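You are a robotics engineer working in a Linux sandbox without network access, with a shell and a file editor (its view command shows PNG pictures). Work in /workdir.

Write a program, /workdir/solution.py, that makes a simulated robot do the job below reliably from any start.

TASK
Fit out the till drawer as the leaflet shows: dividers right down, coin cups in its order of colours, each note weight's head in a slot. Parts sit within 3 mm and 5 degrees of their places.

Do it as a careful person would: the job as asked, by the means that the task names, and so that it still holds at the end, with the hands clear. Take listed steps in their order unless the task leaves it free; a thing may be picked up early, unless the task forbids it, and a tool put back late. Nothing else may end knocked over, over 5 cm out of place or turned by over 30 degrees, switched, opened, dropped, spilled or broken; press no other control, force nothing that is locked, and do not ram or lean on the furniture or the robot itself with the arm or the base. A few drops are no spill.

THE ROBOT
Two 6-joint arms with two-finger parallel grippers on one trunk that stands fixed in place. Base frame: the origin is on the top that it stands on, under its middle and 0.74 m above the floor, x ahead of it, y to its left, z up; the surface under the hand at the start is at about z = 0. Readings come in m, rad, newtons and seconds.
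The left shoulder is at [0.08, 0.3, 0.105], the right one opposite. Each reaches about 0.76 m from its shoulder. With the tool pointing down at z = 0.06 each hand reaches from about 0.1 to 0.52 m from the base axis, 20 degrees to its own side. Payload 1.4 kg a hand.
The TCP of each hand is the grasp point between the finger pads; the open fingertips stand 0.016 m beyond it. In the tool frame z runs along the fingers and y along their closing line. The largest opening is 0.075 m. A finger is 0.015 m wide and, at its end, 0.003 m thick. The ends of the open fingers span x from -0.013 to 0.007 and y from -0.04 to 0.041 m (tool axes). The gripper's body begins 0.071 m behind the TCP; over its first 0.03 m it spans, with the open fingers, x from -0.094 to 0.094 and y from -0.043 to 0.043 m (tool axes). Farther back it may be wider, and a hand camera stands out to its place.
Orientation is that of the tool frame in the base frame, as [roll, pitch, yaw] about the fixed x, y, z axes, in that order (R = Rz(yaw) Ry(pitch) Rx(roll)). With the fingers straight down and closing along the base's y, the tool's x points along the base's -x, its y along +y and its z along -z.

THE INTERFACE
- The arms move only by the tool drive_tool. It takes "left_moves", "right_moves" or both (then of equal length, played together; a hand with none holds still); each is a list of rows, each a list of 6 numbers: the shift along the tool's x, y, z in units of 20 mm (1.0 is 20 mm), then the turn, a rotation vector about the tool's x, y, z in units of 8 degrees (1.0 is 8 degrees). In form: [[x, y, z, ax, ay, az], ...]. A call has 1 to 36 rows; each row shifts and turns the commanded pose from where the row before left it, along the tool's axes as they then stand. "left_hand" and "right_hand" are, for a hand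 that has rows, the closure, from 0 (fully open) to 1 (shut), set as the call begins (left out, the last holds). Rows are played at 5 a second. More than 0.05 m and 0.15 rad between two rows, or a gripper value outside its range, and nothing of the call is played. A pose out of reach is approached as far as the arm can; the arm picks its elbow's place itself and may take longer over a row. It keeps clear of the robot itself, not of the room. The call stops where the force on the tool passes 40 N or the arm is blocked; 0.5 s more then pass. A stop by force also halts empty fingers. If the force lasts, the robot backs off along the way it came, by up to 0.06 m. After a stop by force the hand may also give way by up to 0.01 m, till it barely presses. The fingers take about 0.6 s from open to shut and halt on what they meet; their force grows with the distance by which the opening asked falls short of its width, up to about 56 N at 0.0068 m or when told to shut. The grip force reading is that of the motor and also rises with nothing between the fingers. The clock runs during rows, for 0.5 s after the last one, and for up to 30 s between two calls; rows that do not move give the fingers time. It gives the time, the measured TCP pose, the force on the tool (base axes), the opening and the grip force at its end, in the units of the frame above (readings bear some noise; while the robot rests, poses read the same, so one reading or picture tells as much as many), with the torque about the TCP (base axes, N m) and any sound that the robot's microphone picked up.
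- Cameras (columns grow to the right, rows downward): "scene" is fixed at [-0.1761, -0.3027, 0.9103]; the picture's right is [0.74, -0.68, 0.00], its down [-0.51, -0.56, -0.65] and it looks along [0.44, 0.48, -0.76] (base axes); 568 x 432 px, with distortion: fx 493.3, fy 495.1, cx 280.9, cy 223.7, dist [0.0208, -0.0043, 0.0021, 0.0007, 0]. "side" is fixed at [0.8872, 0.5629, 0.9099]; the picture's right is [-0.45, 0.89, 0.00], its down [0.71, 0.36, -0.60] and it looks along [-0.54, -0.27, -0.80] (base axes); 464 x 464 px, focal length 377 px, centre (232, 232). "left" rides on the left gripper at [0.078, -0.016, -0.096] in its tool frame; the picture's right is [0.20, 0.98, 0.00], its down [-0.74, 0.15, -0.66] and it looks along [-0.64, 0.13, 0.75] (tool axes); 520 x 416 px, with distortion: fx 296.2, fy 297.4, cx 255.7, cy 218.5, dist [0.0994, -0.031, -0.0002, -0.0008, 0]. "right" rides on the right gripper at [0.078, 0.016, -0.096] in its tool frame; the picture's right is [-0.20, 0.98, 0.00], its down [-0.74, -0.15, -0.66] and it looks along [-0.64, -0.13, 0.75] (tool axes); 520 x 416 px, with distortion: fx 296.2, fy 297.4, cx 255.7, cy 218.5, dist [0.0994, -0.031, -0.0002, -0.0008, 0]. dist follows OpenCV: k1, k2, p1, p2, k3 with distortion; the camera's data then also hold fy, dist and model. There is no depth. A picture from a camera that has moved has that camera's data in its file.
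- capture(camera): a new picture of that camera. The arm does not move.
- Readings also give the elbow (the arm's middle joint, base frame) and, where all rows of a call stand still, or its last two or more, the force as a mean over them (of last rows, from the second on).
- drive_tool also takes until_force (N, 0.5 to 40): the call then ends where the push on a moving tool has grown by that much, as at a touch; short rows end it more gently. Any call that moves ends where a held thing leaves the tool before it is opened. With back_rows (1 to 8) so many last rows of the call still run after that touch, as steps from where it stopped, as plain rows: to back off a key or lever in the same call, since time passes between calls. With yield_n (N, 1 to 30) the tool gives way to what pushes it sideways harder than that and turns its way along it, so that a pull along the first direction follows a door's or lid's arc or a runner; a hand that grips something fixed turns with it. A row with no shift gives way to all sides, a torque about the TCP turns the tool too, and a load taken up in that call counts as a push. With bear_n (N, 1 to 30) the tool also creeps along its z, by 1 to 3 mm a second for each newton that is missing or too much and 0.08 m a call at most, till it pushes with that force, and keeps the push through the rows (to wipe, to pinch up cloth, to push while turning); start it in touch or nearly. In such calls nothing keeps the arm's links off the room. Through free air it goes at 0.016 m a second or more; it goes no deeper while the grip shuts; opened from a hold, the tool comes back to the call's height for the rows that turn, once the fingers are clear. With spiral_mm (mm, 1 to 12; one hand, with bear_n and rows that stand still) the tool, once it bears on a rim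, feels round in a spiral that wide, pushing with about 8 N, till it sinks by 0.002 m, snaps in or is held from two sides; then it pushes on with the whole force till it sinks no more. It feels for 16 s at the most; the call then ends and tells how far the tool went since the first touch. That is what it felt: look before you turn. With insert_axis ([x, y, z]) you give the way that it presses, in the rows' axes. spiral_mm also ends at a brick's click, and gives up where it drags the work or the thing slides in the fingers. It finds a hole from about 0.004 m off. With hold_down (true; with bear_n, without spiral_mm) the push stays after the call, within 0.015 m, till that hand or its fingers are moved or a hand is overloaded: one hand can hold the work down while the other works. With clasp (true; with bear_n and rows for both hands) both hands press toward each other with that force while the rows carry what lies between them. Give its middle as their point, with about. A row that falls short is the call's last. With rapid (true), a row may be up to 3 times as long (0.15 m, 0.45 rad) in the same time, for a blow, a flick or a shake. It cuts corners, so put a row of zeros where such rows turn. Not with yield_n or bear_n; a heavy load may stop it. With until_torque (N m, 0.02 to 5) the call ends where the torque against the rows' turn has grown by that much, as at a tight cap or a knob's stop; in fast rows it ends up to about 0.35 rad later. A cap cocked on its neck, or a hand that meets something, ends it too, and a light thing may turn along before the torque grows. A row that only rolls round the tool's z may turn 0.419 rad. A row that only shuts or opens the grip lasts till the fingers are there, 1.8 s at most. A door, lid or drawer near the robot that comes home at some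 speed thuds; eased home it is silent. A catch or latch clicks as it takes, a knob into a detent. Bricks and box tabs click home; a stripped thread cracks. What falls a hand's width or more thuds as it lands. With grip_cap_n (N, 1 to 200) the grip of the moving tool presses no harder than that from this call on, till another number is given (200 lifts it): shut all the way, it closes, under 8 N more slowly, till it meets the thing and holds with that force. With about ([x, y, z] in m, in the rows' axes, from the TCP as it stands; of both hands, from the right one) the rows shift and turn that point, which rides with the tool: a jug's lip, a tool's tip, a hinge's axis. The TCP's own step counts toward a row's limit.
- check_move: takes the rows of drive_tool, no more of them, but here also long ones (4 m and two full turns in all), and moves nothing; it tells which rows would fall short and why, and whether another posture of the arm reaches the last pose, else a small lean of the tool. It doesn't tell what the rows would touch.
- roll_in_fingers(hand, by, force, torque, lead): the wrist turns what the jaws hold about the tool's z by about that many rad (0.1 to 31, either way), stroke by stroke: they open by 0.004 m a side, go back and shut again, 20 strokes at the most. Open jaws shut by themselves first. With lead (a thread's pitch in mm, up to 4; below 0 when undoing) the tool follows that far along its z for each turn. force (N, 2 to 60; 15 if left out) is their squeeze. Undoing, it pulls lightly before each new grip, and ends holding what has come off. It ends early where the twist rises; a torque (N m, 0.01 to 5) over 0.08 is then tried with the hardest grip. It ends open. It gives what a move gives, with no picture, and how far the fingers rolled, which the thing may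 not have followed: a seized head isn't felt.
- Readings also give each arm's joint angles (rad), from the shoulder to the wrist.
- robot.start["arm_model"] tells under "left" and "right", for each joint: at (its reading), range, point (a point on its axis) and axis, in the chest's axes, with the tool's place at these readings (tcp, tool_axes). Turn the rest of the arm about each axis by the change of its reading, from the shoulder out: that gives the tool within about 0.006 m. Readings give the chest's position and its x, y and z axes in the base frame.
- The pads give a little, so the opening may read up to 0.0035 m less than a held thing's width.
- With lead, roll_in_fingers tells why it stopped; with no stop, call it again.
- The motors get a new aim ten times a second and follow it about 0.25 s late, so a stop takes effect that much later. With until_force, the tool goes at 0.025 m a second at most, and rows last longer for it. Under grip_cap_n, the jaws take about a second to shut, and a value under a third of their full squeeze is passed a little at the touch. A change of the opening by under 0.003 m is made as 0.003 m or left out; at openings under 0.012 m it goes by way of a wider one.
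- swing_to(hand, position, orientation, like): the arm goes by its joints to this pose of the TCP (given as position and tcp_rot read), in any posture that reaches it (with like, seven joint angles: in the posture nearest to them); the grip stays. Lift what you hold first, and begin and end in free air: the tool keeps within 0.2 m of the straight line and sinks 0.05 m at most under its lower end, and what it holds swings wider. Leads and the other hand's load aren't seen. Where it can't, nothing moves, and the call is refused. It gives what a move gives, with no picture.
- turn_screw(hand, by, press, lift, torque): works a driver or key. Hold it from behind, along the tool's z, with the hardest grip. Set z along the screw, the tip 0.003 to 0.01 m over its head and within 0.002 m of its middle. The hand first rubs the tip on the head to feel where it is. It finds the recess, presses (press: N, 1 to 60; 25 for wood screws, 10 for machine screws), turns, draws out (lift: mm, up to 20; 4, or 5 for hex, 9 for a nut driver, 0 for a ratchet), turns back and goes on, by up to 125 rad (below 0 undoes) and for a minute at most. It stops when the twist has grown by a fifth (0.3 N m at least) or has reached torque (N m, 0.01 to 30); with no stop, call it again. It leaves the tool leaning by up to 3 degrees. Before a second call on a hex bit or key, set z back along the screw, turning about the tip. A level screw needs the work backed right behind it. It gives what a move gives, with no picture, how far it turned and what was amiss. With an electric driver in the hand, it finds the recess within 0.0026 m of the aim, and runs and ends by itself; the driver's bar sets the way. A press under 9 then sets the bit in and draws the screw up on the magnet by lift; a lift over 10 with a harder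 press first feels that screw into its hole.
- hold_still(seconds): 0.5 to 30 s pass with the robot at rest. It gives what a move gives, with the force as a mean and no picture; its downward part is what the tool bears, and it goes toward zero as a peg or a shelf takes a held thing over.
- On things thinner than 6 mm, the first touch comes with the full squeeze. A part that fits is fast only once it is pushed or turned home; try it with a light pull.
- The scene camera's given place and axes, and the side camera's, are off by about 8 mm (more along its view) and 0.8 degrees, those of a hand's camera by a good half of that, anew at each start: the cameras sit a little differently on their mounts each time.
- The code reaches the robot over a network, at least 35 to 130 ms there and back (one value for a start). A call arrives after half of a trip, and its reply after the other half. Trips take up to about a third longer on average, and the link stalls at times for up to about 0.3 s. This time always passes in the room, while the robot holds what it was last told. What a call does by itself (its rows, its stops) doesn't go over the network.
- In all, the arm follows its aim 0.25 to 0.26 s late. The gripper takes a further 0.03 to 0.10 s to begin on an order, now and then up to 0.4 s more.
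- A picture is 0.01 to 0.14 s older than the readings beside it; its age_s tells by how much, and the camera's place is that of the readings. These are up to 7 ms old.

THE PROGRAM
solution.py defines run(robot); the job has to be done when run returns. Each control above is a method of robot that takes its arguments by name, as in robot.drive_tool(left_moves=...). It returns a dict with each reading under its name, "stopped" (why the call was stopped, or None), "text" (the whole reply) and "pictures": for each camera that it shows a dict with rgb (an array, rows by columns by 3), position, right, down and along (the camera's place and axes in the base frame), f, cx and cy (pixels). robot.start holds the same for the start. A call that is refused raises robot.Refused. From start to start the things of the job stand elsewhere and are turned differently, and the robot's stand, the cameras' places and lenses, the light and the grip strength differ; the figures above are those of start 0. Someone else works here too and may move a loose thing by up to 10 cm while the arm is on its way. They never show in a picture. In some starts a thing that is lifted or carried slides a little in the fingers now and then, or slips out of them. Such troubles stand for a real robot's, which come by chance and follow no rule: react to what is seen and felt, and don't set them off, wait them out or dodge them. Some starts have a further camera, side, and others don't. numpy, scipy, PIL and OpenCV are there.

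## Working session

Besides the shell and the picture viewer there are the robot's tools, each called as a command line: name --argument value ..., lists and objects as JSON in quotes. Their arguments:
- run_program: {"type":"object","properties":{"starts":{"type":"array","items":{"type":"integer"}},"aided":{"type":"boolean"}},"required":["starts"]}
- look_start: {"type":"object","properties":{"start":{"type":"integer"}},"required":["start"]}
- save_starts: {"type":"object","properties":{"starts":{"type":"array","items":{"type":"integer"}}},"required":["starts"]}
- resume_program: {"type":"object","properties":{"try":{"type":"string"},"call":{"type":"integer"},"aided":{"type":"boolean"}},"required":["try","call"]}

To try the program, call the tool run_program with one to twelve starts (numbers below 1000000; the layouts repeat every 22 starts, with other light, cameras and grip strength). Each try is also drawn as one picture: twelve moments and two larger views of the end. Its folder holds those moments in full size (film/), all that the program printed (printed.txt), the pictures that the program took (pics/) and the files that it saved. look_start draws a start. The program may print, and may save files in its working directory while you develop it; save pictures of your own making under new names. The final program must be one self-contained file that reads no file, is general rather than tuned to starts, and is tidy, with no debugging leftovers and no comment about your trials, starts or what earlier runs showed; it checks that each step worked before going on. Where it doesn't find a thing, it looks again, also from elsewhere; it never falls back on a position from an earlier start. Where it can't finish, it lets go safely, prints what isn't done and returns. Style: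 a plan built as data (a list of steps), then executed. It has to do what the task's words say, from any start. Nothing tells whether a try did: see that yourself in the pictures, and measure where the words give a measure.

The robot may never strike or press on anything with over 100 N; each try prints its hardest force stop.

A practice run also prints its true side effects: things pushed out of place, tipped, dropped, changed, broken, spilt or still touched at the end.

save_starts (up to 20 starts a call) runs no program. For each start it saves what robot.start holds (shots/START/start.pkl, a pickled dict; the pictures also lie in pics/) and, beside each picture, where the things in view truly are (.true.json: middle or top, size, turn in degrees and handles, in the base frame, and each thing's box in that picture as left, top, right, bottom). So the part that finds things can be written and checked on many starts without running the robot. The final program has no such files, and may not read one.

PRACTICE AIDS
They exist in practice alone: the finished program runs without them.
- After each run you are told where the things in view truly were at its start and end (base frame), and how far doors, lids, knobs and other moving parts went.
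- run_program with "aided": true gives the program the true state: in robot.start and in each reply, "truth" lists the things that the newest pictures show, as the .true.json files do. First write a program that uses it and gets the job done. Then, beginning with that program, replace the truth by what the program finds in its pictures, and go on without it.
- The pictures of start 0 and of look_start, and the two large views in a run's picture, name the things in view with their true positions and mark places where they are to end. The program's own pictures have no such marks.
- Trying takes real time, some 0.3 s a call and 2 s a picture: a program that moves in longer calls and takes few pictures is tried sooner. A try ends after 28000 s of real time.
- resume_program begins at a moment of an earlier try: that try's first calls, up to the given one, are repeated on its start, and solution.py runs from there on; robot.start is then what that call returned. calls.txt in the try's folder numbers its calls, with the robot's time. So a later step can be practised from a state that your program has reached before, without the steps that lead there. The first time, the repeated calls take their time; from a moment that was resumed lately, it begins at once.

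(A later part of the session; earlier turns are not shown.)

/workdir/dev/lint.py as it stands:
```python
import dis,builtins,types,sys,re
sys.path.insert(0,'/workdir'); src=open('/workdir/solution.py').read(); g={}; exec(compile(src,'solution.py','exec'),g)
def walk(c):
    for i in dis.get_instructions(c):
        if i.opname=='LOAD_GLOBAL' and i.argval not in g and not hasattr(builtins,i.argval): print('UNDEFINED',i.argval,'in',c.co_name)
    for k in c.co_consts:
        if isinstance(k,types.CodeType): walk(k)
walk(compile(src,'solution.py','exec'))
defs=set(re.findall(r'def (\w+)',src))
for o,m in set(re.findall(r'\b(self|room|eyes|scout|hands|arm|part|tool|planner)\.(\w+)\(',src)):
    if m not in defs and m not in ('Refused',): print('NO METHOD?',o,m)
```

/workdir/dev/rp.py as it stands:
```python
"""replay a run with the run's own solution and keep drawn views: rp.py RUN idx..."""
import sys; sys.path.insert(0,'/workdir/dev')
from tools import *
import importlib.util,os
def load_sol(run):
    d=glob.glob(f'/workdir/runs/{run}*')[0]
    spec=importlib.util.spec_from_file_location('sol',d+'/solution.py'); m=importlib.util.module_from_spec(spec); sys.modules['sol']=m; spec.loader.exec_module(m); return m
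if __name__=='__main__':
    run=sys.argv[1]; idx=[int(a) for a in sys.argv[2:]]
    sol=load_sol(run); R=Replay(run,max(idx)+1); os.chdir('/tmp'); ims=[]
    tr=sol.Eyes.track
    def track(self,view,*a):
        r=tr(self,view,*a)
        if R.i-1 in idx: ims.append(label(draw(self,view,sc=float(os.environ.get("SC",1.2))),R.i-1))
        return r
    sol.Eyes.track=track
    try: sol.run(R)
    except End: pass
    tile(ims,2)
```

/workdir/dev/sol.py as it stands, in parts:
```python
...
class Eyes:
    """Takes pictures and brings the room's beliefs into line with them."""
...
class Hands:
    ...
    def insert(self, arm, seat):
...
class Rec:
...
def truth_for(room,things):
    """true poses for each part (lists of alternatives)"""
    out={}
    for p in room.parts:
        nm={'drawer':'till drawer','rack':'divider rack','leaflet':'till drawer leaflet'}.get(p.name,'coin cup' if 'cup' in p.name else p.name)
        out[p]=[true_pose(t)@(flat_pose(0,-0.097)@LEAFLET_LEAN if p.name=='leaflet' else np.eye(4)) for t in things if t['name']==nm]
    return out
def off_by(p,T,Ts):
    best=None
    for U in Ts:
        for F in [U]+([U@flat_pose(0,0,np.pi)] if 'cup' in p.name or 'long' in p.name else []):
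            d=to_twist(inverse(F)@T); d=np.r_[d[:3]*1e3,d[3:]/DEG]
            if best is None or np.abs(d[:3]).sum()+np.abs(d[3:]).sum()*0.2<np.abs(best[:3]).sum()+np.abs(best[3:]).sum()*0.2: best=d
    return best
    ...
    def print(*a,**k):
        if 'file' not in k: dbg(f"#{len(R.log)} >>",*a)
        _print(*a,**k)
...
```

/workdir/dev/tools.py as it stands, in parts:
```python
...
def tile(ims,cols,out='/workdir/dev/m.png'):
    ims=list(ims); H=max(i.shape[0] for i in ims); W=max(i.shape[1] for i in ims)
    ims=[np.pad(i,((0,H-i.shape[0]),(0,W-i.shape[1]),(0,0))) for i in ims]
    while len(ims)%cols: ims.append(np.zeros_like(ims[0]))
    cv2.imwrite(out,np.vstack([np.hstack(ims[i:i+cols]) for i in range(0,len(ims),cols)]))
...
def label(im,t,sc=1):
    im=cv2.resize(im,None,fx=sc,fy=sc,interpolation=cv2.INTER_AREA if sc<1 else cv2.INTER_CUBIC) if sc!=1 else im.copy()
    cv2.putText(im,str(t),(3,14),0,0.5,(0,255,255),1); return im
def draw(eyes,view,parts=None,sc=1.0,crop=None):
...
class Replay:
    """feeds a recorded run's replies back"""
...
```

```bash
cd /workdir; for s in 8 13 15; do head -n 8 runs/025_start$s/dbg.txt | cut -c1-150; done; grep -c capture runs/025_start1/calls.txt; tail -n 12 runs/025_start1/dbg.txt | cut -c1-150; for s in 8 13 15; do sed -n 56,68p runs/025_start$s/calls.txt | awk '{printf "%d:%s ",$1-1,substr($4,1,1)}'; echo; done
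```

```text
#55 locate drawer -> #58 [314.7 -132.1 0.5][0.1 -0.1 -89.2]
#58 locate rack -> #63 [347.7 183.3 0.5][-0.1 0.0 104.2]
#63 PICK long divider left cost 1.6 final True spot [22.0 0.0 33.0] lean -24 t=333
   at grip [2.3 0.1 0.4][-0.1 0.5 0.3] l48 | l50 opening 5.0
#77 [267.8 -136.7 71.7][1.4 -0.1 90.8] d78 l63 d65 l38 | d78 l28 d66 l46
#81 hov [0.4 1.1 -1.1][0.5 3.2 -3.7] r-8 h-4,1,1,0 F1 T? d77 l67 d66 l38 | d77 l67 d67 l39
#84 hov [1.9 0.7 -1.4][1.9 -0.9 -4.5] r-9 h-4,2,1,0 F1 T? d77 l67 d67 l39 | d77 l67 d68 l39
#87 hov [0.3 -0.7 -1.9][0.3 1.0 -4.6] r-9 h-3,2,1,0 F0 T? d77 l69 d67 l38 | d78 l68 d67 l38
#55 locate drawer -> #60 [342.1 162.2 0.2][0.0 -0.1 -90.8]
#60 locate rack -> #63 [354.2 484.0 0.1][-0.0 -0.0 85.8]
#63 PICK long divider left cost 1.2 final True spot [-22.0 0.0 33.0] lean -16 t=322
   at grip [0.3 -0.5 0.4][-0.0 0.1 -0.1] l55 | l59 opening 5.1
#77 [297.0 167.9 80.9][0.5 0.8 89.0] d76 l68 d72 l40 | d76 l67 d72 l40
#81 hov [1.0 0.8 -1.1][1.0 1.6 0.1] r-9 h1,1,1,0 F2 T? d77 l69 d72 l40 | d77 l68 d72 l40
#84 hov [0.5 0.3 -1.0][0.5 -1.1 -1.9] r-9 h1,1,1,0 F2 T? d77 l68 d72 l40 | d77 l68 d72 l40
#89 go4 [-1.6 -1.9 39.9][-1.6 1.9 39.4] r0 h1,-1,1,0 F-2 T? d78 l68 d73 l42 | d78 l67 d73 l43
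#58 locate drawer -> #61 [321.1 -121.4 -0.0][0.1 0.1 -87.6]
#61 locate rack -> #67 [370.8 181.9 -0.1][-0.1 0.0 -70.0]
#67 PICK long divider left cost 1.2 final True spot [-22.0 0.0 33.0] lean -16 t=400
   at grip [2.2 -0.0 -0.0][-0.2 0.5 0.2] l76 opening 5.3
#81 [262.1 -122.0 84.7][-0.8 1.1 -86.9] d55 l68 d61 l50 | d55 l67 d64 l50
#85 hov [-2.3 -2.9 -9.1][-2.2 -3.4 -3.1] r9 h-5,1,1,-0 F2 T49/55 E43,1,-2,-1 d59 l69 d65 l53 | d59 l70 d67 l54
#88 hov [-1.3 -3.1 -3.4][-1.3 -2.7 0.3] r8 h-5,2,0,-0 F0 T55/59 E44,1,-2,-2 d60 l70 d65 l53 | d60 l71 d66 l52
#91 hov [-0.3 -1.2 -1.5][-0.3 -0.7 -0.2] r9 h-5,2,0,-0 F0 T57/58 E44,1,-2,-1 d59 l70 d64 l51 | d60 l72 d65 l50
193
#503 >> the coin cups: no hand can make the next move; trying again
#503 locate yellow cup -> #506 [175.5 47.0 0.2][-0.0 0.0 116.8]
#506 >> the coin cups: no hand can make the next move; trying again
#506 locate yellow cup -> #509 [175.5 47.1 0.2][-0.0 0.0 116.8]
#509 >> the coin cups: no hand can make the next move; trying again
#509 locate yellow cup -> #512 [175.4 47.1 0.2][-0.0 0.0 116.8]
#512 >> the coin cups: no hand can make the next move; trying again
#512 locate yellow cup -> #515 [175.4 47.1 0.2][-0.0 0.0 116.8]
#515 >> the coin cups: no hand can make the next move; trying again
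#515 locate yellow cup -> #518 [175.4 47.2 0.2][-0.1 0.0 116.8]
#518 >> the coin cups: no hand can make the next move; trying again
#518 >> Not done: the coin cups, the note weights (too many tries failed).
55:s 56:d 57:c 58:s 59:d 60:s 61:d 62:c 63:s 64:d 65:c 66:d 67:c 
55:s 56:d 57:s 58:d 59:c 60:s 61:d 62:c 63:s 64:d 65:c 66:d 67:c 
55:s 56:d 57:c 58:s 59:d 60:c 61:s 62:d 63:d 64:s 65:d 66:c 67:s 
```

```bash
cd /workdir; export OMP_NUM_THREADS=1 OPENBLAS_NUM_THREADS=1; cat > dev/sur.py <<'EOF'
"""sur.py RUN upto names: replay the survey, listing fits and searches of these parts; overlays of views given in V="""
import sys; sys.path.insert(0,'/workdir/dev')
from rp import *
run=sys.argv[1]; sol=load_sol(run); R=Replay(run,int(sys.argv[2])); os.chdir('/tmp'); names=sys.argv[3:]; V=[int(v) for v in os.environ.get('V','').split()]; ims={}
seen={}
for r in [R.start]+[e['reply'] for e in R.log[:60]]:
    for x in r.get('truth') or []: seen.setdefault((x['name'],*np.round(x['centre'],2)),x)
things=list(seen.values())
def err(room,p):
    d=sol.off_by(p,p.pose,sol.truth_for(room,things)[p]); return '?' if d is None else '(%.0f %.0f %.0f)'%(d[0],d[1],d[5])
tr=sol.Eyes.track; se=sol.Eyes.search; tp=sol.Eyes.try_place; C=[]
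def want(p): return any(p.name.startswith(n) for n in names)
def track(s,v,*a):
    r=tr(s,v,*a); cam=[k for k,c in s.cameras.items() if c is v.camera][0]
    t=' '.join(f"{p.name[:4]} s{f.score*100:.0f} L{f.length} sh{f.share*100:.0f} w{f.weakest*100:.0f} {err(s.room,p)}" for p,f in r.items() if want(p) and f.length)
    if t: print(R.i-1,cam[0],t)
    if R.i-1 in V: ims[R.i-1]=label(draw(s,v,sc=1.3),R.i-1)
    return r
def try_place(s,v,p,*a):
    q=tp(s,v,p,*a)
    if want(p) and q>0: C.append(f"{q*100:.0f}{err(s.room,p)}")
    return q
def search(s,v,p,e):
    C.clear(); r=se(s,v,p,e)
    if C: print(R.i-1,[k for k,c in s.cameras.items() if c is v.camera][0][0],'search',p.name,*C,'TAKEN' if r.quality>=e else '')
    if R.i-1 in V: ims[R.i-1]=label(draw(s,v,sc=1.3),R.i-1)
    return r
sol.Eyes.track=track; sol.Eyes.search=search; sol.Eyes.try_place=try_place
try: sol.run(R)
except End: pass
if ims: tile(ims.values(),2,os.environ.get('OUT','/workdir/dev/m.png'))
EOF
(V="60 66 79 80" python dev/sur.py 025_start15 82 drawer rack long > /tmp/o1 2>&1 & V="59 62" OUT=/tmp/m2.png python dev/sur.py 025_start13 64 rack long > /tmp/o2 2>&1; wait);  cat /tmp/o1 /tmp/o2 | cut -c1-200
```

```text
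6 l search drawer 43(-79 -10 -3) 10(-170 109 131) 
6 l search rack 18(312 -58 -106) 19(261 5 72) 15(321 27 93) 19(319 13 72) 
9 l search drawer 6(-375 17 -75) 6(-440 61 -82) 5(-287 21 -95) 
9 l search rack 67(9 3 -3) 41(58 0 -2) 66(6 3 -2) TAKEN
12 l rack s82 L918 sh54 w75 (12 -5 -2) long s79 L825 sh86 w44 (-3 -11 -1)
12 l search drawer 10(-570 202 -93) 10(-784 238 -42) 6(-709 192 -137) 7(-599 241 -78) 
15 l rack s85 L792 sh38 w79 (10 -6 -1) long s76 L888 sh79 w51 (-4 -9 -1)
15 l search drawer 16(-634 127 -91) 9(-912 173 -3) 4(-918 58 -3) 11(-642 13 -92) 6(-758 117 -70) 
18 l rack s93 L378 sh17 w49 (9 -6 -1) long s70 L87 sh6 w32 (-4 -8 -1)
18 l search drawer 26(-667 -34 -94) 5(-809 -53 -137) 4(-732 -75 -110) 12(-671 -83 -95) 
21 l search drawer 8(-981 -187 -4) 4(-875 -190 -119) 5(-903 -121 -11) 5(-876 -131 49) 6(-951 -157 87) 
24 l search drawer 6(-704 -232 -98) 3(-893 -473 177) 
29 r rack s49 L510 sh26 w36 (11 -2 -0)
29 r search drawer 77(-31 -13 -0) 50(-112 -15 -1) 18(-30 -21 179) TAKEN
32 r draw s22 L2076 sh64 w12 (-31 -13 -0)
35 r draw s49 L1656 sh45 w30 (-26 -5 1)
38 r draw s39 L861 sh21 w31 (-24 -4 1)
41 r draw s28 L672 sh16 w21 (-24 -5 1)
50 s draw s76 L1737 sh100 w71 (-23 -4 0) rack s53 L504 sh47 w41 (25 -0 1) long s27 L522 sh88 w12 (-1 -24 1)
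51 s draw s68 L735 sh53 w61 (-22 -4 0) rack s94 L57 sh9 w12 (26 0 1) long s35 L189 sh54 w11 (-1 -25 1)
54 r draw s47 L1407 sh34 w16 (-22 -4 0)
57 r draw s58 L441 sh12 w30 (-21 -5 0)
60 r draw s66 L2766 sh75 w54 (-19 -6 0) rack s52 L258 sh21 w15 (27 -2 1) long s35 L621 sh77 w3 (-3 -27 1)
66 l draw s4 L300 sh8 w0 (-20 -7 0) rack s91 L963 sh56 w85 (27 -3 1) long s78 L840 sh87 w40 (-4 -26 1)
69 l long s76 L669 sh45 w48 (-5 -22 1)
71 l long s76 L531 sh36 w47 (-5 -22 1)
80 l draw s55 L1686 sh41 w30 (-23 -7 1) long s68 L462 sh34 w30 (203 351 74)
80 r draw s61 L1380 sh34 w59 (-21 -7 1) long s50 L1302 sh85 w9 (204 353 74)
80 l draw s55 L1686 sh41 w31 (-22 -3 1) long s67 L462 sh34 w24 (200 354 74)
80 r draw s64 L1359 sh33 w61 (-17 -5 1) long s49 L1332 sh87 w8 (204 359 74)
80 l draw s55 L1683 sh41 w31 (-21 -1 0) long s67 L450 sh33 w26 (198 354 74)
80 r draw s64 L1374 sh34 w61 (-17 -4 1) long s50 L1329 sh87 w7 (203 358 74)
6 l search rack 17(497 255 174) 14(419 86 90) 18(410 132 -87) 
9 l search rack 7(-39 436 37) 9(-110 447 -143) 12(-161 418 -140) 
15 l search rack 34(3 59 180) 
18 l search rack 68(3 5 180) 34(3 -29 -1) TAKEN
21 l rack s73 L684 sh31 w54 (5 8 179) long s54 L585 sh36 w4 (-7 155 -1)
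24 l rack s75 L108 sh5 w48 (5 8 179) long s0 L147 sh8 w0 (-7 155 -1)
50 s rack s88 L579 sh62 w75 (3 4 180) long s34 L411 sh88 w7 (-5 153 -0)
51 s rack s74 L429 sh50 w51 (3 4 180) long s28 L432 sh88 w10 (-4 153 -0)
59 l rack s79 L87 sh4 w51 (2 2 180) long s37 L411 sh29 w3 (-2 152 -0)
62 l rack s92 L1008 sh60 w87 (2 1 180) long s54 L828 sh76 w6 (-2 152 -0)
```

```bash
cat /sys/fs/cgroup/memory.events /sys/fs/cgroup/memory.peak /sys/fs/cgroup/memory.max 2>/dev/null; dmesg 2>/dev/null | tail -n 5; free -m; cd /workdir; du -sh runs; df -h . | tail -n 1; ls -la runs/025_start11 runs/025_start11/pics | head -30
```

```text
               total        used        free      shared  buff/cache   available
Mem:            3984         345        3281          13         592        3639
Swap:              0           0           0
5.0G	runs
/dev/vda        252G  6.6G   75G   9% /
runs/025_start11:
total 1172
drwxr-xr-x  4 agent agent    4096 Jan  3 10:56 .
drwxr-xr-x 58 agent agent    4096 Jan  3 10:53 ..
-rw-r--r--  1 agent agent     300 Jan  1  1970 calls.txt
drwxr-xr-x  2 agent agent    4096 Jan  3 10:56 film
-rw-r--r--  1 agent agent 1066301 Jan  1  1970 film.png
drwxr-xr-x  2 agent agent    4096 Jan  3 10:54 pics
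-rw-r--r--  1 agent agent       0 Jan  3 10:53 printed.txt
-rw-r--r--  1 agent agent  107630 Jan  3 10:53 solution.py

runs/025_start11/pics:
total 2340
drwxr-xr-x 2 agent agent   4096 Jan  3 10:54 .
drwxr-xr-x 4 agent agent   4096 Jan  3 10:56 ..
-rw-r--r-- 1 agent agent    275 Jan  1  1970 000_left.json
-rw-r--r-- 1 agent agent 260774 Jan  1  1970 000_left.png
-rw-r--r-- 1 agent agent    279 Jan  1  1970 000_right.json
-rw-r--r-- 1 agent agent 265433 Jan  1  1970 000_right.png
-rw-r--r-- 1 agent agent    278 Jan  1  1970 000_scene.json
-rw-r--r-- 1 agent agent 379298 Jan  1  1970 000_scene.png
-rw-r--r-- 1 agent agent    200 Jan  1  1970 000_side.json
-rw-r--r-- 1 agent agent 325873 Jan  1  1970 000_side.png
-rw-r--r-- 1 agent agent    275 Jan  1  1970 010_left.json
-rw-r--r-- 1 agent agent 294272 Jan  1  1970 010_left.png
-rw-r--r-- 1 agent agent    279 Jan  1  1970 014_left.json
-rw-r--r-- 1 agent agent 271848 Jan  1  1970 014_left.png
-rw-r--r-- 1 agent agent    278 Jan  1  1970 018_left.json
-rw-r--r-- 1 agent agent 272480 Jan  1  1970 018_left.png
-rw-r--r-- 1 agent agent    281 Jan  1  1970 022_left.json
```

```bash
cd /workdir && ls && wc -l src/* && cat build.sh
```

```text
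build.sh
dev
pics
runs
shots
solution.py
src
start0
   115 src/a_geometry.py
   166 src/b_parts.py
   134 src/c_kinematics.py
   155 src/d_estimate.py
   148 src/e_arm.py
   236 src/f_room.py
   272 src/g_vision.py
   169 src/h_eyes.py
   111 src/i_grips.py
   122 src/j_scout.py
   207 src/k_hands.py
   135 src/l_job.py
  1970 total
#!/bin/bash
cd /workdir; cat src/*.py "$@" > solution.py; cp solution.py dev/sol.py
python dev/lint.py
```

```bash
cd /workdir && cat src/a_geometry* src/b_parts*
```

```text
"""Fit out the till drawer: dividers, coin cups and note weights, as the leaflet shows.

The arms are soft and their readings are off by degrees, so all fine work is guided by the
hand cameras.  Edge models of the parts are fitted to every picture, and one Kalman filter
keeps the poses of the parts, the errors of the arms and the places of the cameras.
Lengths are in metres and angles in radians; poses are 4 x 4 matrices.
"""
import contextlib
import copy
import itertools
from collections import namedtuple

import cv2
import numpy as np
from scipy.spatial.transform import Rotation

MM = 1e-3
DEG = np.pi / 180
HANDS = ("left", "right")


class Trouble(Exception):
    """A step did not work."""


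class Hopeless(Trouble):
    """A step did not work, and trying again will not help."""


# ---------------------------------------------------------------- poses

def pose(position=(0, 0, 0), turn=(0, 0, 0)):
    """The pose with this position and this rotation vector."""
    matrix = np.eye(4)
    matrix[:3, :3] = cv2.Rodrigues(np.array(turn, float))[0]
    matrix[:3, 3] = position
    return matrix


def flat_pose(x, y, yaw=0.0, z=0.0):
    return pose((x, y, z), (0, 0, yaw))


def pose_of(rotation, position):
    matrix = np.eye(4)
    matrix[:3, :3] = Rotation.from_matrix(rotation).as_matrix()
    matrix[:3, 3] = position
    return matrix


def inverse(matrix):
    out = np.zeros_like(matrix)
    back = np.swapaxes(matrix[..., :3, :3], -1, -2)
    out[..., :3, :3] = back
    out[..., :3, 3] = -(back @ matrix[..., :3, 3:])[..., 0]
    out[..., 3, 3] = 1
    return out


def carry(matrix, points):
    """The points, given in the pose's own frame, in the frame outside it."""
    return np.asarray(points) @ matrix[:3, :3].T + matrix[:3, 3]


def from_twist(twist):
    return pose(twist[:3], twist[3:])


def to_twist(matrix):
    return np.r_[matrix[:3, 3], Rotation.from_matrix(matrix[:3, :3]).as_rotvec()]


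def is_near(first, second, tolerance):
    return (np.abs(to_twist(inverse(first) @ second)) < tolerance).all()


def adjoint(matrix):
    """Takes a small shift and turn from the pose's own frame to the frame outside it."""
    out = np.zeros((6, 6))
    out[:3, :3] = out[3:, 3:] = matrix[:3, :3]
    out[:3, 3:] = np.cross(matrix[:3, 3], matrix[:3, :3].T).T
    return out


def turns(axis, angles):
    """Rotation matrices about one coordinate axis, for an array of angles."""
    angles = np.asarray(angles, float)
    out = np.zeros(angles.shape + (3, 3))
    i, j = (axis + 1) % 3, (axis + 2) % 3
    out[..., axis, axis] = 1
    out[..., i, i] = out[..., j, j] = np.cos(angles)
    out[..., j, i] = np.sin(angles)
    out[..., i, j] = -np.sin(angles)
    return out


def yaw_of(matrix):
    return np.arctan2(matrix[1, 0], matrix[0, 0])


def wrap(angle):
    return (angle + np.pi) % (2 * np.pi) - np.pi


def unit(vector):
    return vector / (np.linalg.norm(vector, axis=-1, keepdims=True) + 1e-12)


def lifted(matrix, height):
    out = np.array(matrix)
    out[..., 2, 3] += height
    return out


HALF_TURN = flat_pose(0, 0, np.pi)


# ---------------------------------------------------------------- the things of the job

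Edges = namedtuple("Edges", "points ways faces length")


class Shape:
    """A body made of boxes and upright posts, given in millimetres, with samples of its edges.

    A box is (x0, x1, y0, y1, z0, z1) and a post (x, y, radius, z0, z1).  Each edge sample has
    a point, the edge's direction, and the ways that lead from it over its two faces.  The solid
    is a coarser set of boxes to keep clear of; the patches are boxes for each of its paints.  Other
    things may stand on its floor, which then does not hide their lower edges.
    """

    def __init__(self, boxes, posts=(), solid=None, patches=None, spacing=2.0, floor=-1.0):
        self.floor = floor
        self.boxes = np.array(boxes, float).reshape(-1, 3, 2) * MM
        self.posts = np.array(posts, float).reshape(-1, 5) * MM
        around = [[(x - r, x + r), (y - r, y + r), (z0, z1)] for x, y, r, z0, z1 in self.posts]
        self.solid = np.array(list(self.boxes) + around) if solid is None else np.reshape(solid, (-1, 3, 2)) * MM
        self.patches = [np.reshape(patch, (-1, 3, 2)) * MM for patch in patches or [boxes]]
        self.bounds = np.stack([self.solid[..., 0].min(0), self.solid[..., 1].max(0)], -1)
        self.corners = np.array(list(itertools.product(*self.bounds)))
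        self.middle = self.bounds.mean(1)
        self.radius = np.linalg.norm(self.corners[0] - self.middle)
        self.sharp = self.sample_edges(spacing * MM)

    def holds(self, points):
        spans = points[:, None, :, None] - self.boxes
        return ((spans[..., 0] > 0) & (spans[..., 1] < 0)).all(2).any(1)

    def sample_edges(self, spacing):
        """Samples the edges that stand out, leaving out the seams between boxes."""
        rows = []
        for box, axis, i, j in itertools.product(self.boxes, range(3), (0, 1), (0, 1)):
            way, first, second = np.eye(3)[[axis, (axis + 1) % 3, (axis + 2) % 3]]
            size = box[axis, 1] - box[axis, 0]
            count = max(1, round(size / spacing))
            points = (np.outer(box[axis, 0] + (np.arange(count) + 0.5) * size / count, way)
                      + first * box[:, i] + second * box[:, j])
            filled = sum(self.holds(points + 0.2 * MM * (a * first + b * second)).astype(int)
                         for a in (-1, 1) for b in (-1, 1))
            rows += [np.r_[point, way, first * (1 - 2 * i), second * (1 - 2 * j), size / count]
                     for point in points[filled == 1]]
        rows = np.array(rows)
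        return Edges(rows[:, :3], rows[:, 3:6], rows[:, 6:12].reshape(-1, 2, 3), rows[:, 12])

    def edges(self, eye):
        """The sharp edges, and the outlines of the posts as they are seen from this point."""
        parts = [self.sharp]
        for x, y, radius, low, high in self.posts:
            toward = np.arctan2(eye[1] - y, eye[0] - x)
            count = 10
            share = (np.arange(count) + 0.5) / count
            up = np.tile([0.0, 0.0, 1.0], (count, 1))
            for side in (-1, 1):
                out = turns(2, np.full(count, toward + side * np.pi / 2))[..., 0]
                points = [x, y, 0] + radius * out + up * (low + share * (high - low))[:, None]
                parts.append(Edges(points, up, np.stack([-out, -out], 1), np.full(count, (high - low) / count)))
            rim = turns(2, toward + np.pi * (0.6 + 0.8 * share))
            parts.append(Edges([x, y, high] + (radius - 0.4 * MM) * rim[..., 0], rim[..., 1],
                               np.stack([-rim[..., 0]] * 2, 1), np.full(count, 0.8 * np.pi * radius / count)))
        return Edges(*map(np.concatenate, zip(*parts)))

    def hides(self, eye, points):
        """Whether the body stands between the eye and each point."""
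        rays = points - eye
        reach = np.linalg.norm(rays, axis=1)
        rays = rays / reach[:, None] + 1e-12
        reach = reach - 0.6 * MM
        cuts = (self.boxes - eye[:, None])[None] / rays[:, None, :, None]
        enter = np.minimum(cuts[..., 0], cuts[..., 1]).max(2)
        leave = np.maximum(cuts[..., 0], cuts[..., 1]).min(2)
        hidden = ((leave > enter + 1e-5) & (enter < reach[:, None]) & (leave > 0)).any(1)
        for x, y, radius, low, high in self.posts:
            offset = eye[:2] - (x, y)
            flat, near = (rays[:, :2] ** 2).sum(1), rays[:, :2] @ offset
            square = near ** 2 - flat * (offset @ offset - (radius - 0.5 * MM) ** 2)
            half = np.sqrt(np.maximum(square, 0))
            ends = np.sort((np.array([low, high]) - eye[2]) / rays[:, 2:], 1)
            enter, leave = np.maximum((-near - half) / flat, ends[:, 0]), np.minimum((half - near) / flat, ends[:, 1])
            hidden |= (leave > enter) & (enter < reach) & (leave > 0)
        return hidden

    def distance(self, points):
        """From each point to the body; below zero inside it."""
        solid = self.solid
        beyond = np.abs(points[..., None, :] - solid.mean(2)) - (solid[..., 1] - solid[..., 0]) / 2
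        return (np.linalg.norm(np.maximum(beyond, 0), axis=-1) + np.minimum(beyond.max(-1), 0)).min(-1)


def between(half, gaps):
    """The stretches from -half to half that the gaps, each a (middle, width), leave."""
    ends = [-half] + [middle + side * width / 2 for middle, width in sorted(gaps) for side in (-1, 1)] + [half]
    return list(zip(ends[::2], ends[1::2]))


CROSSINGS = (-84, 0, 84)             # the short dividers' places along the drawer, in mm
BAYS = (-126, -42, 42, 126)          # the middles of the compartments between them
LONG_AT = -43                        # the long divider's place across the drawer
RACK_SLOTS = (-75, -25, 25, 75)
FLOOR, RIM = 8 * MM, 60 * MM         # the drawer's floor and the top of its walls
DIVIDER_HEIGHT = 46 * MM


def drawer_shape():
    """The origin is under the middle of the inside; y runs from the green front to the back."""
    grooves = [(x, 7) for x in CROSSINGS]
    boxes = [(-185, 185, -140, -124, 0, 66), (-177, 177, -124, 134, 0, 8), (-177, 177, -124, -118, 8, 60),
             (-177, 177, 127.5, 134, 8, 60), (-177, -171, -118, 112, 8, 60), (171, 177, -118, 112, 8, 60)]
    boxes += [(*x, -118, -112, 8, 60) for x in between(171, grooves)]
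    boxes += [(*x, *y, 8, 60) for x in ((-171, -165), (165, 171)) for y in between(112, [(LONG_AT, 7)])]
    boxes += [(*x, 112, 118, 8, 60) for x in between(177, grooves + [(x, 7.4) for x in BAYS])]
    boxes += [(*x, 118, 127.5, 8, 60) for x in between(177, [(x, 15.4) for x in BAYS])]
    solid = boxes[:2] + [(-177, 177, -124, -112, 0, 60), (-177, 177, 112, 134, 0, 60), (-177, -165, -124, 134, 0, 60),
                         (165, 177, -124, 134, 0, 60), (-12, 12, -162, -140, 0, 46)]
    return Shape(boxes, solid=solid, patches=[boxes[:1], boxes[1:]], spacing=3, floor=FLOOR)


def divider_shape(half, notches, low, high):
    """Along x, standing on z = 0; the notches are cut between the heights low and high."""
    whole = (high, 46) if low == 0 else (0, low)
    boxes = [(-half, half, -3, 3, *whole)] + [(*x, -3, 3, low, high) for x in between(half, notches)]
    return Shape(boxes, solid=[(-half, half, -3, 3, 0, 46)])


DRAWER = drawer_shape()
RACK = Shape([(-95, 95, -80, 80, 0, 6)] + [(*x, -80, 80, 6, 18) for x in between(95, [(x, 8) for x in RACK_SLOTS])],
             solid=[(-95, 95, -80, 80, 0, 18)], spacing=3)
LONG = divider_shape(169, [(x, 8) for x in CROSSINGS], 22.5, 46)
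SHORT = divider_shape(116, [(LONG_AT, 7)], 0, 23.4)
CUP = Shape([(-38, 38, -32, 32, 0, 3), (-38, 38, -32, -29.4, 3, 38), (-38, 38, 29.4, 32, 3, 38),
             (-38, -35.4, -29.4, 29.4, 3, 38), (35.4, 38, -29.4, 29.4, 3, 38), (-2, 2, -29.4, 29.4, 3, 38)])
WEIGHT = Shape([(-7.4, 7.4, -54.8, 38.7, 0, 5.1), (-2, 2, 33.7, 38.7, 5.1, 17.5), (-2, 2, 38.7, 49, 0, 17.5),
                (-6, 6, 49, 54.7, 0, 17.5)], posts=[(0, 0, 3.5, 5.1, 21.5), (0, 0, 6, 21.5, 41.5)], spacing=1.5)
LEAFLET = Shape([(-210, 210, 0, 1, 0, 298), (64, 188, -0.5, 0, 26, 114)],          # the sheet and its plan view
                solid=[(-212, 212, -4, 4, -12, 302), (-212, 212, 0, 175, -12, 200)], spacing=4,
                patches=[[(x0, x1, -1, -0.6, z0, z1) for x0, x1, z0, z1 in areas] for areas in (
                    [(10, 200, 272, 292), (-200, 200, 141, 151), (-200, -100, 6, 20), (-190, 200, 225, 238)],
                    [(66, 186, 56, 112), (-55, 20, 70, 95), (-175, -122, 178, 200)])])
LEAFLET_LEAN = pose((0, 0, 10 * MM), (-30 * DEG, 0, 0))
PLAN_CUPS = [(x * MM, 0, 40 * MM) for x in (81.7, 111.7, 141.7, 171.7)]            # where the plan shows the cups

# Colours against the table's: a line through (log red/green, log blue/green), its width, and the log brightness.
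Paint = namedtuple("Paint", "line width levels")
PAINTS = {
    "table": Paint([(-0.02, 0.03), (0.02, -0.03)], 0.04, (-1.2, 0.6)),
    "wood": Paint([(0.17, -0.28), (0.42, -0.57)], 0.065, (-1.0, 1.2)),
    "green": Paint([(-0.14, -0.22), (0.0, -0.24)], 0.07, (-1.6, 0.4)),
    "walnut": Paint([(0.24, -0.26), (0.43, -0.55)], 0.07, (-2.0, -0.1)),
    "birch": Paint([(0.16, -0.28), (0.24, -0.36)], 0.05, (-0.6, 0.9)),
    "brass": Paint([(0.06, -0.12), (0.12, -0.42), (0.27, -0.65), (0.38, -1.0)], 0.09, (-1.4, 1.5)),
    "red": Paint([(0.5, -0.12), (1.6, -0.45)], 0.14, (-2.6, 0.5)),
    "yellow": Paint([(0.25, -0.6), (0.33, -1.1), (0.45, -1.9)], 0.1, (-2.0, 0.5)),
    "blue": Paint([(-0.14, 0.24), (-0.6, 0.55)], 0.07, (-2.2, 0.1)),
    "white": Paint([(0.08, -0.1), (0.15, -0.2)], 0.045, (-1.0, 1.2)),
}
CUP_COLOURS = ("red", "yellow", "blue", "white")

# The places in the drawer.
LONG_SEAT = flat_pose(0, LONG_AT * MM, 0, FLOOR)
SHORT_SEATS = [flat_pose(x * MM, 0, np.pi / 2, FLOOR) for x in CROSSINGS]
CUP_SEATS = [flat_pose(x * MM, -79 * MM, 0, FLOOR) for x in BAYS]
WEIGHT_SEATS = [flat_pose(x * MM, 70.9 * MM, 0, FLOOR) for x in BAYS]
```

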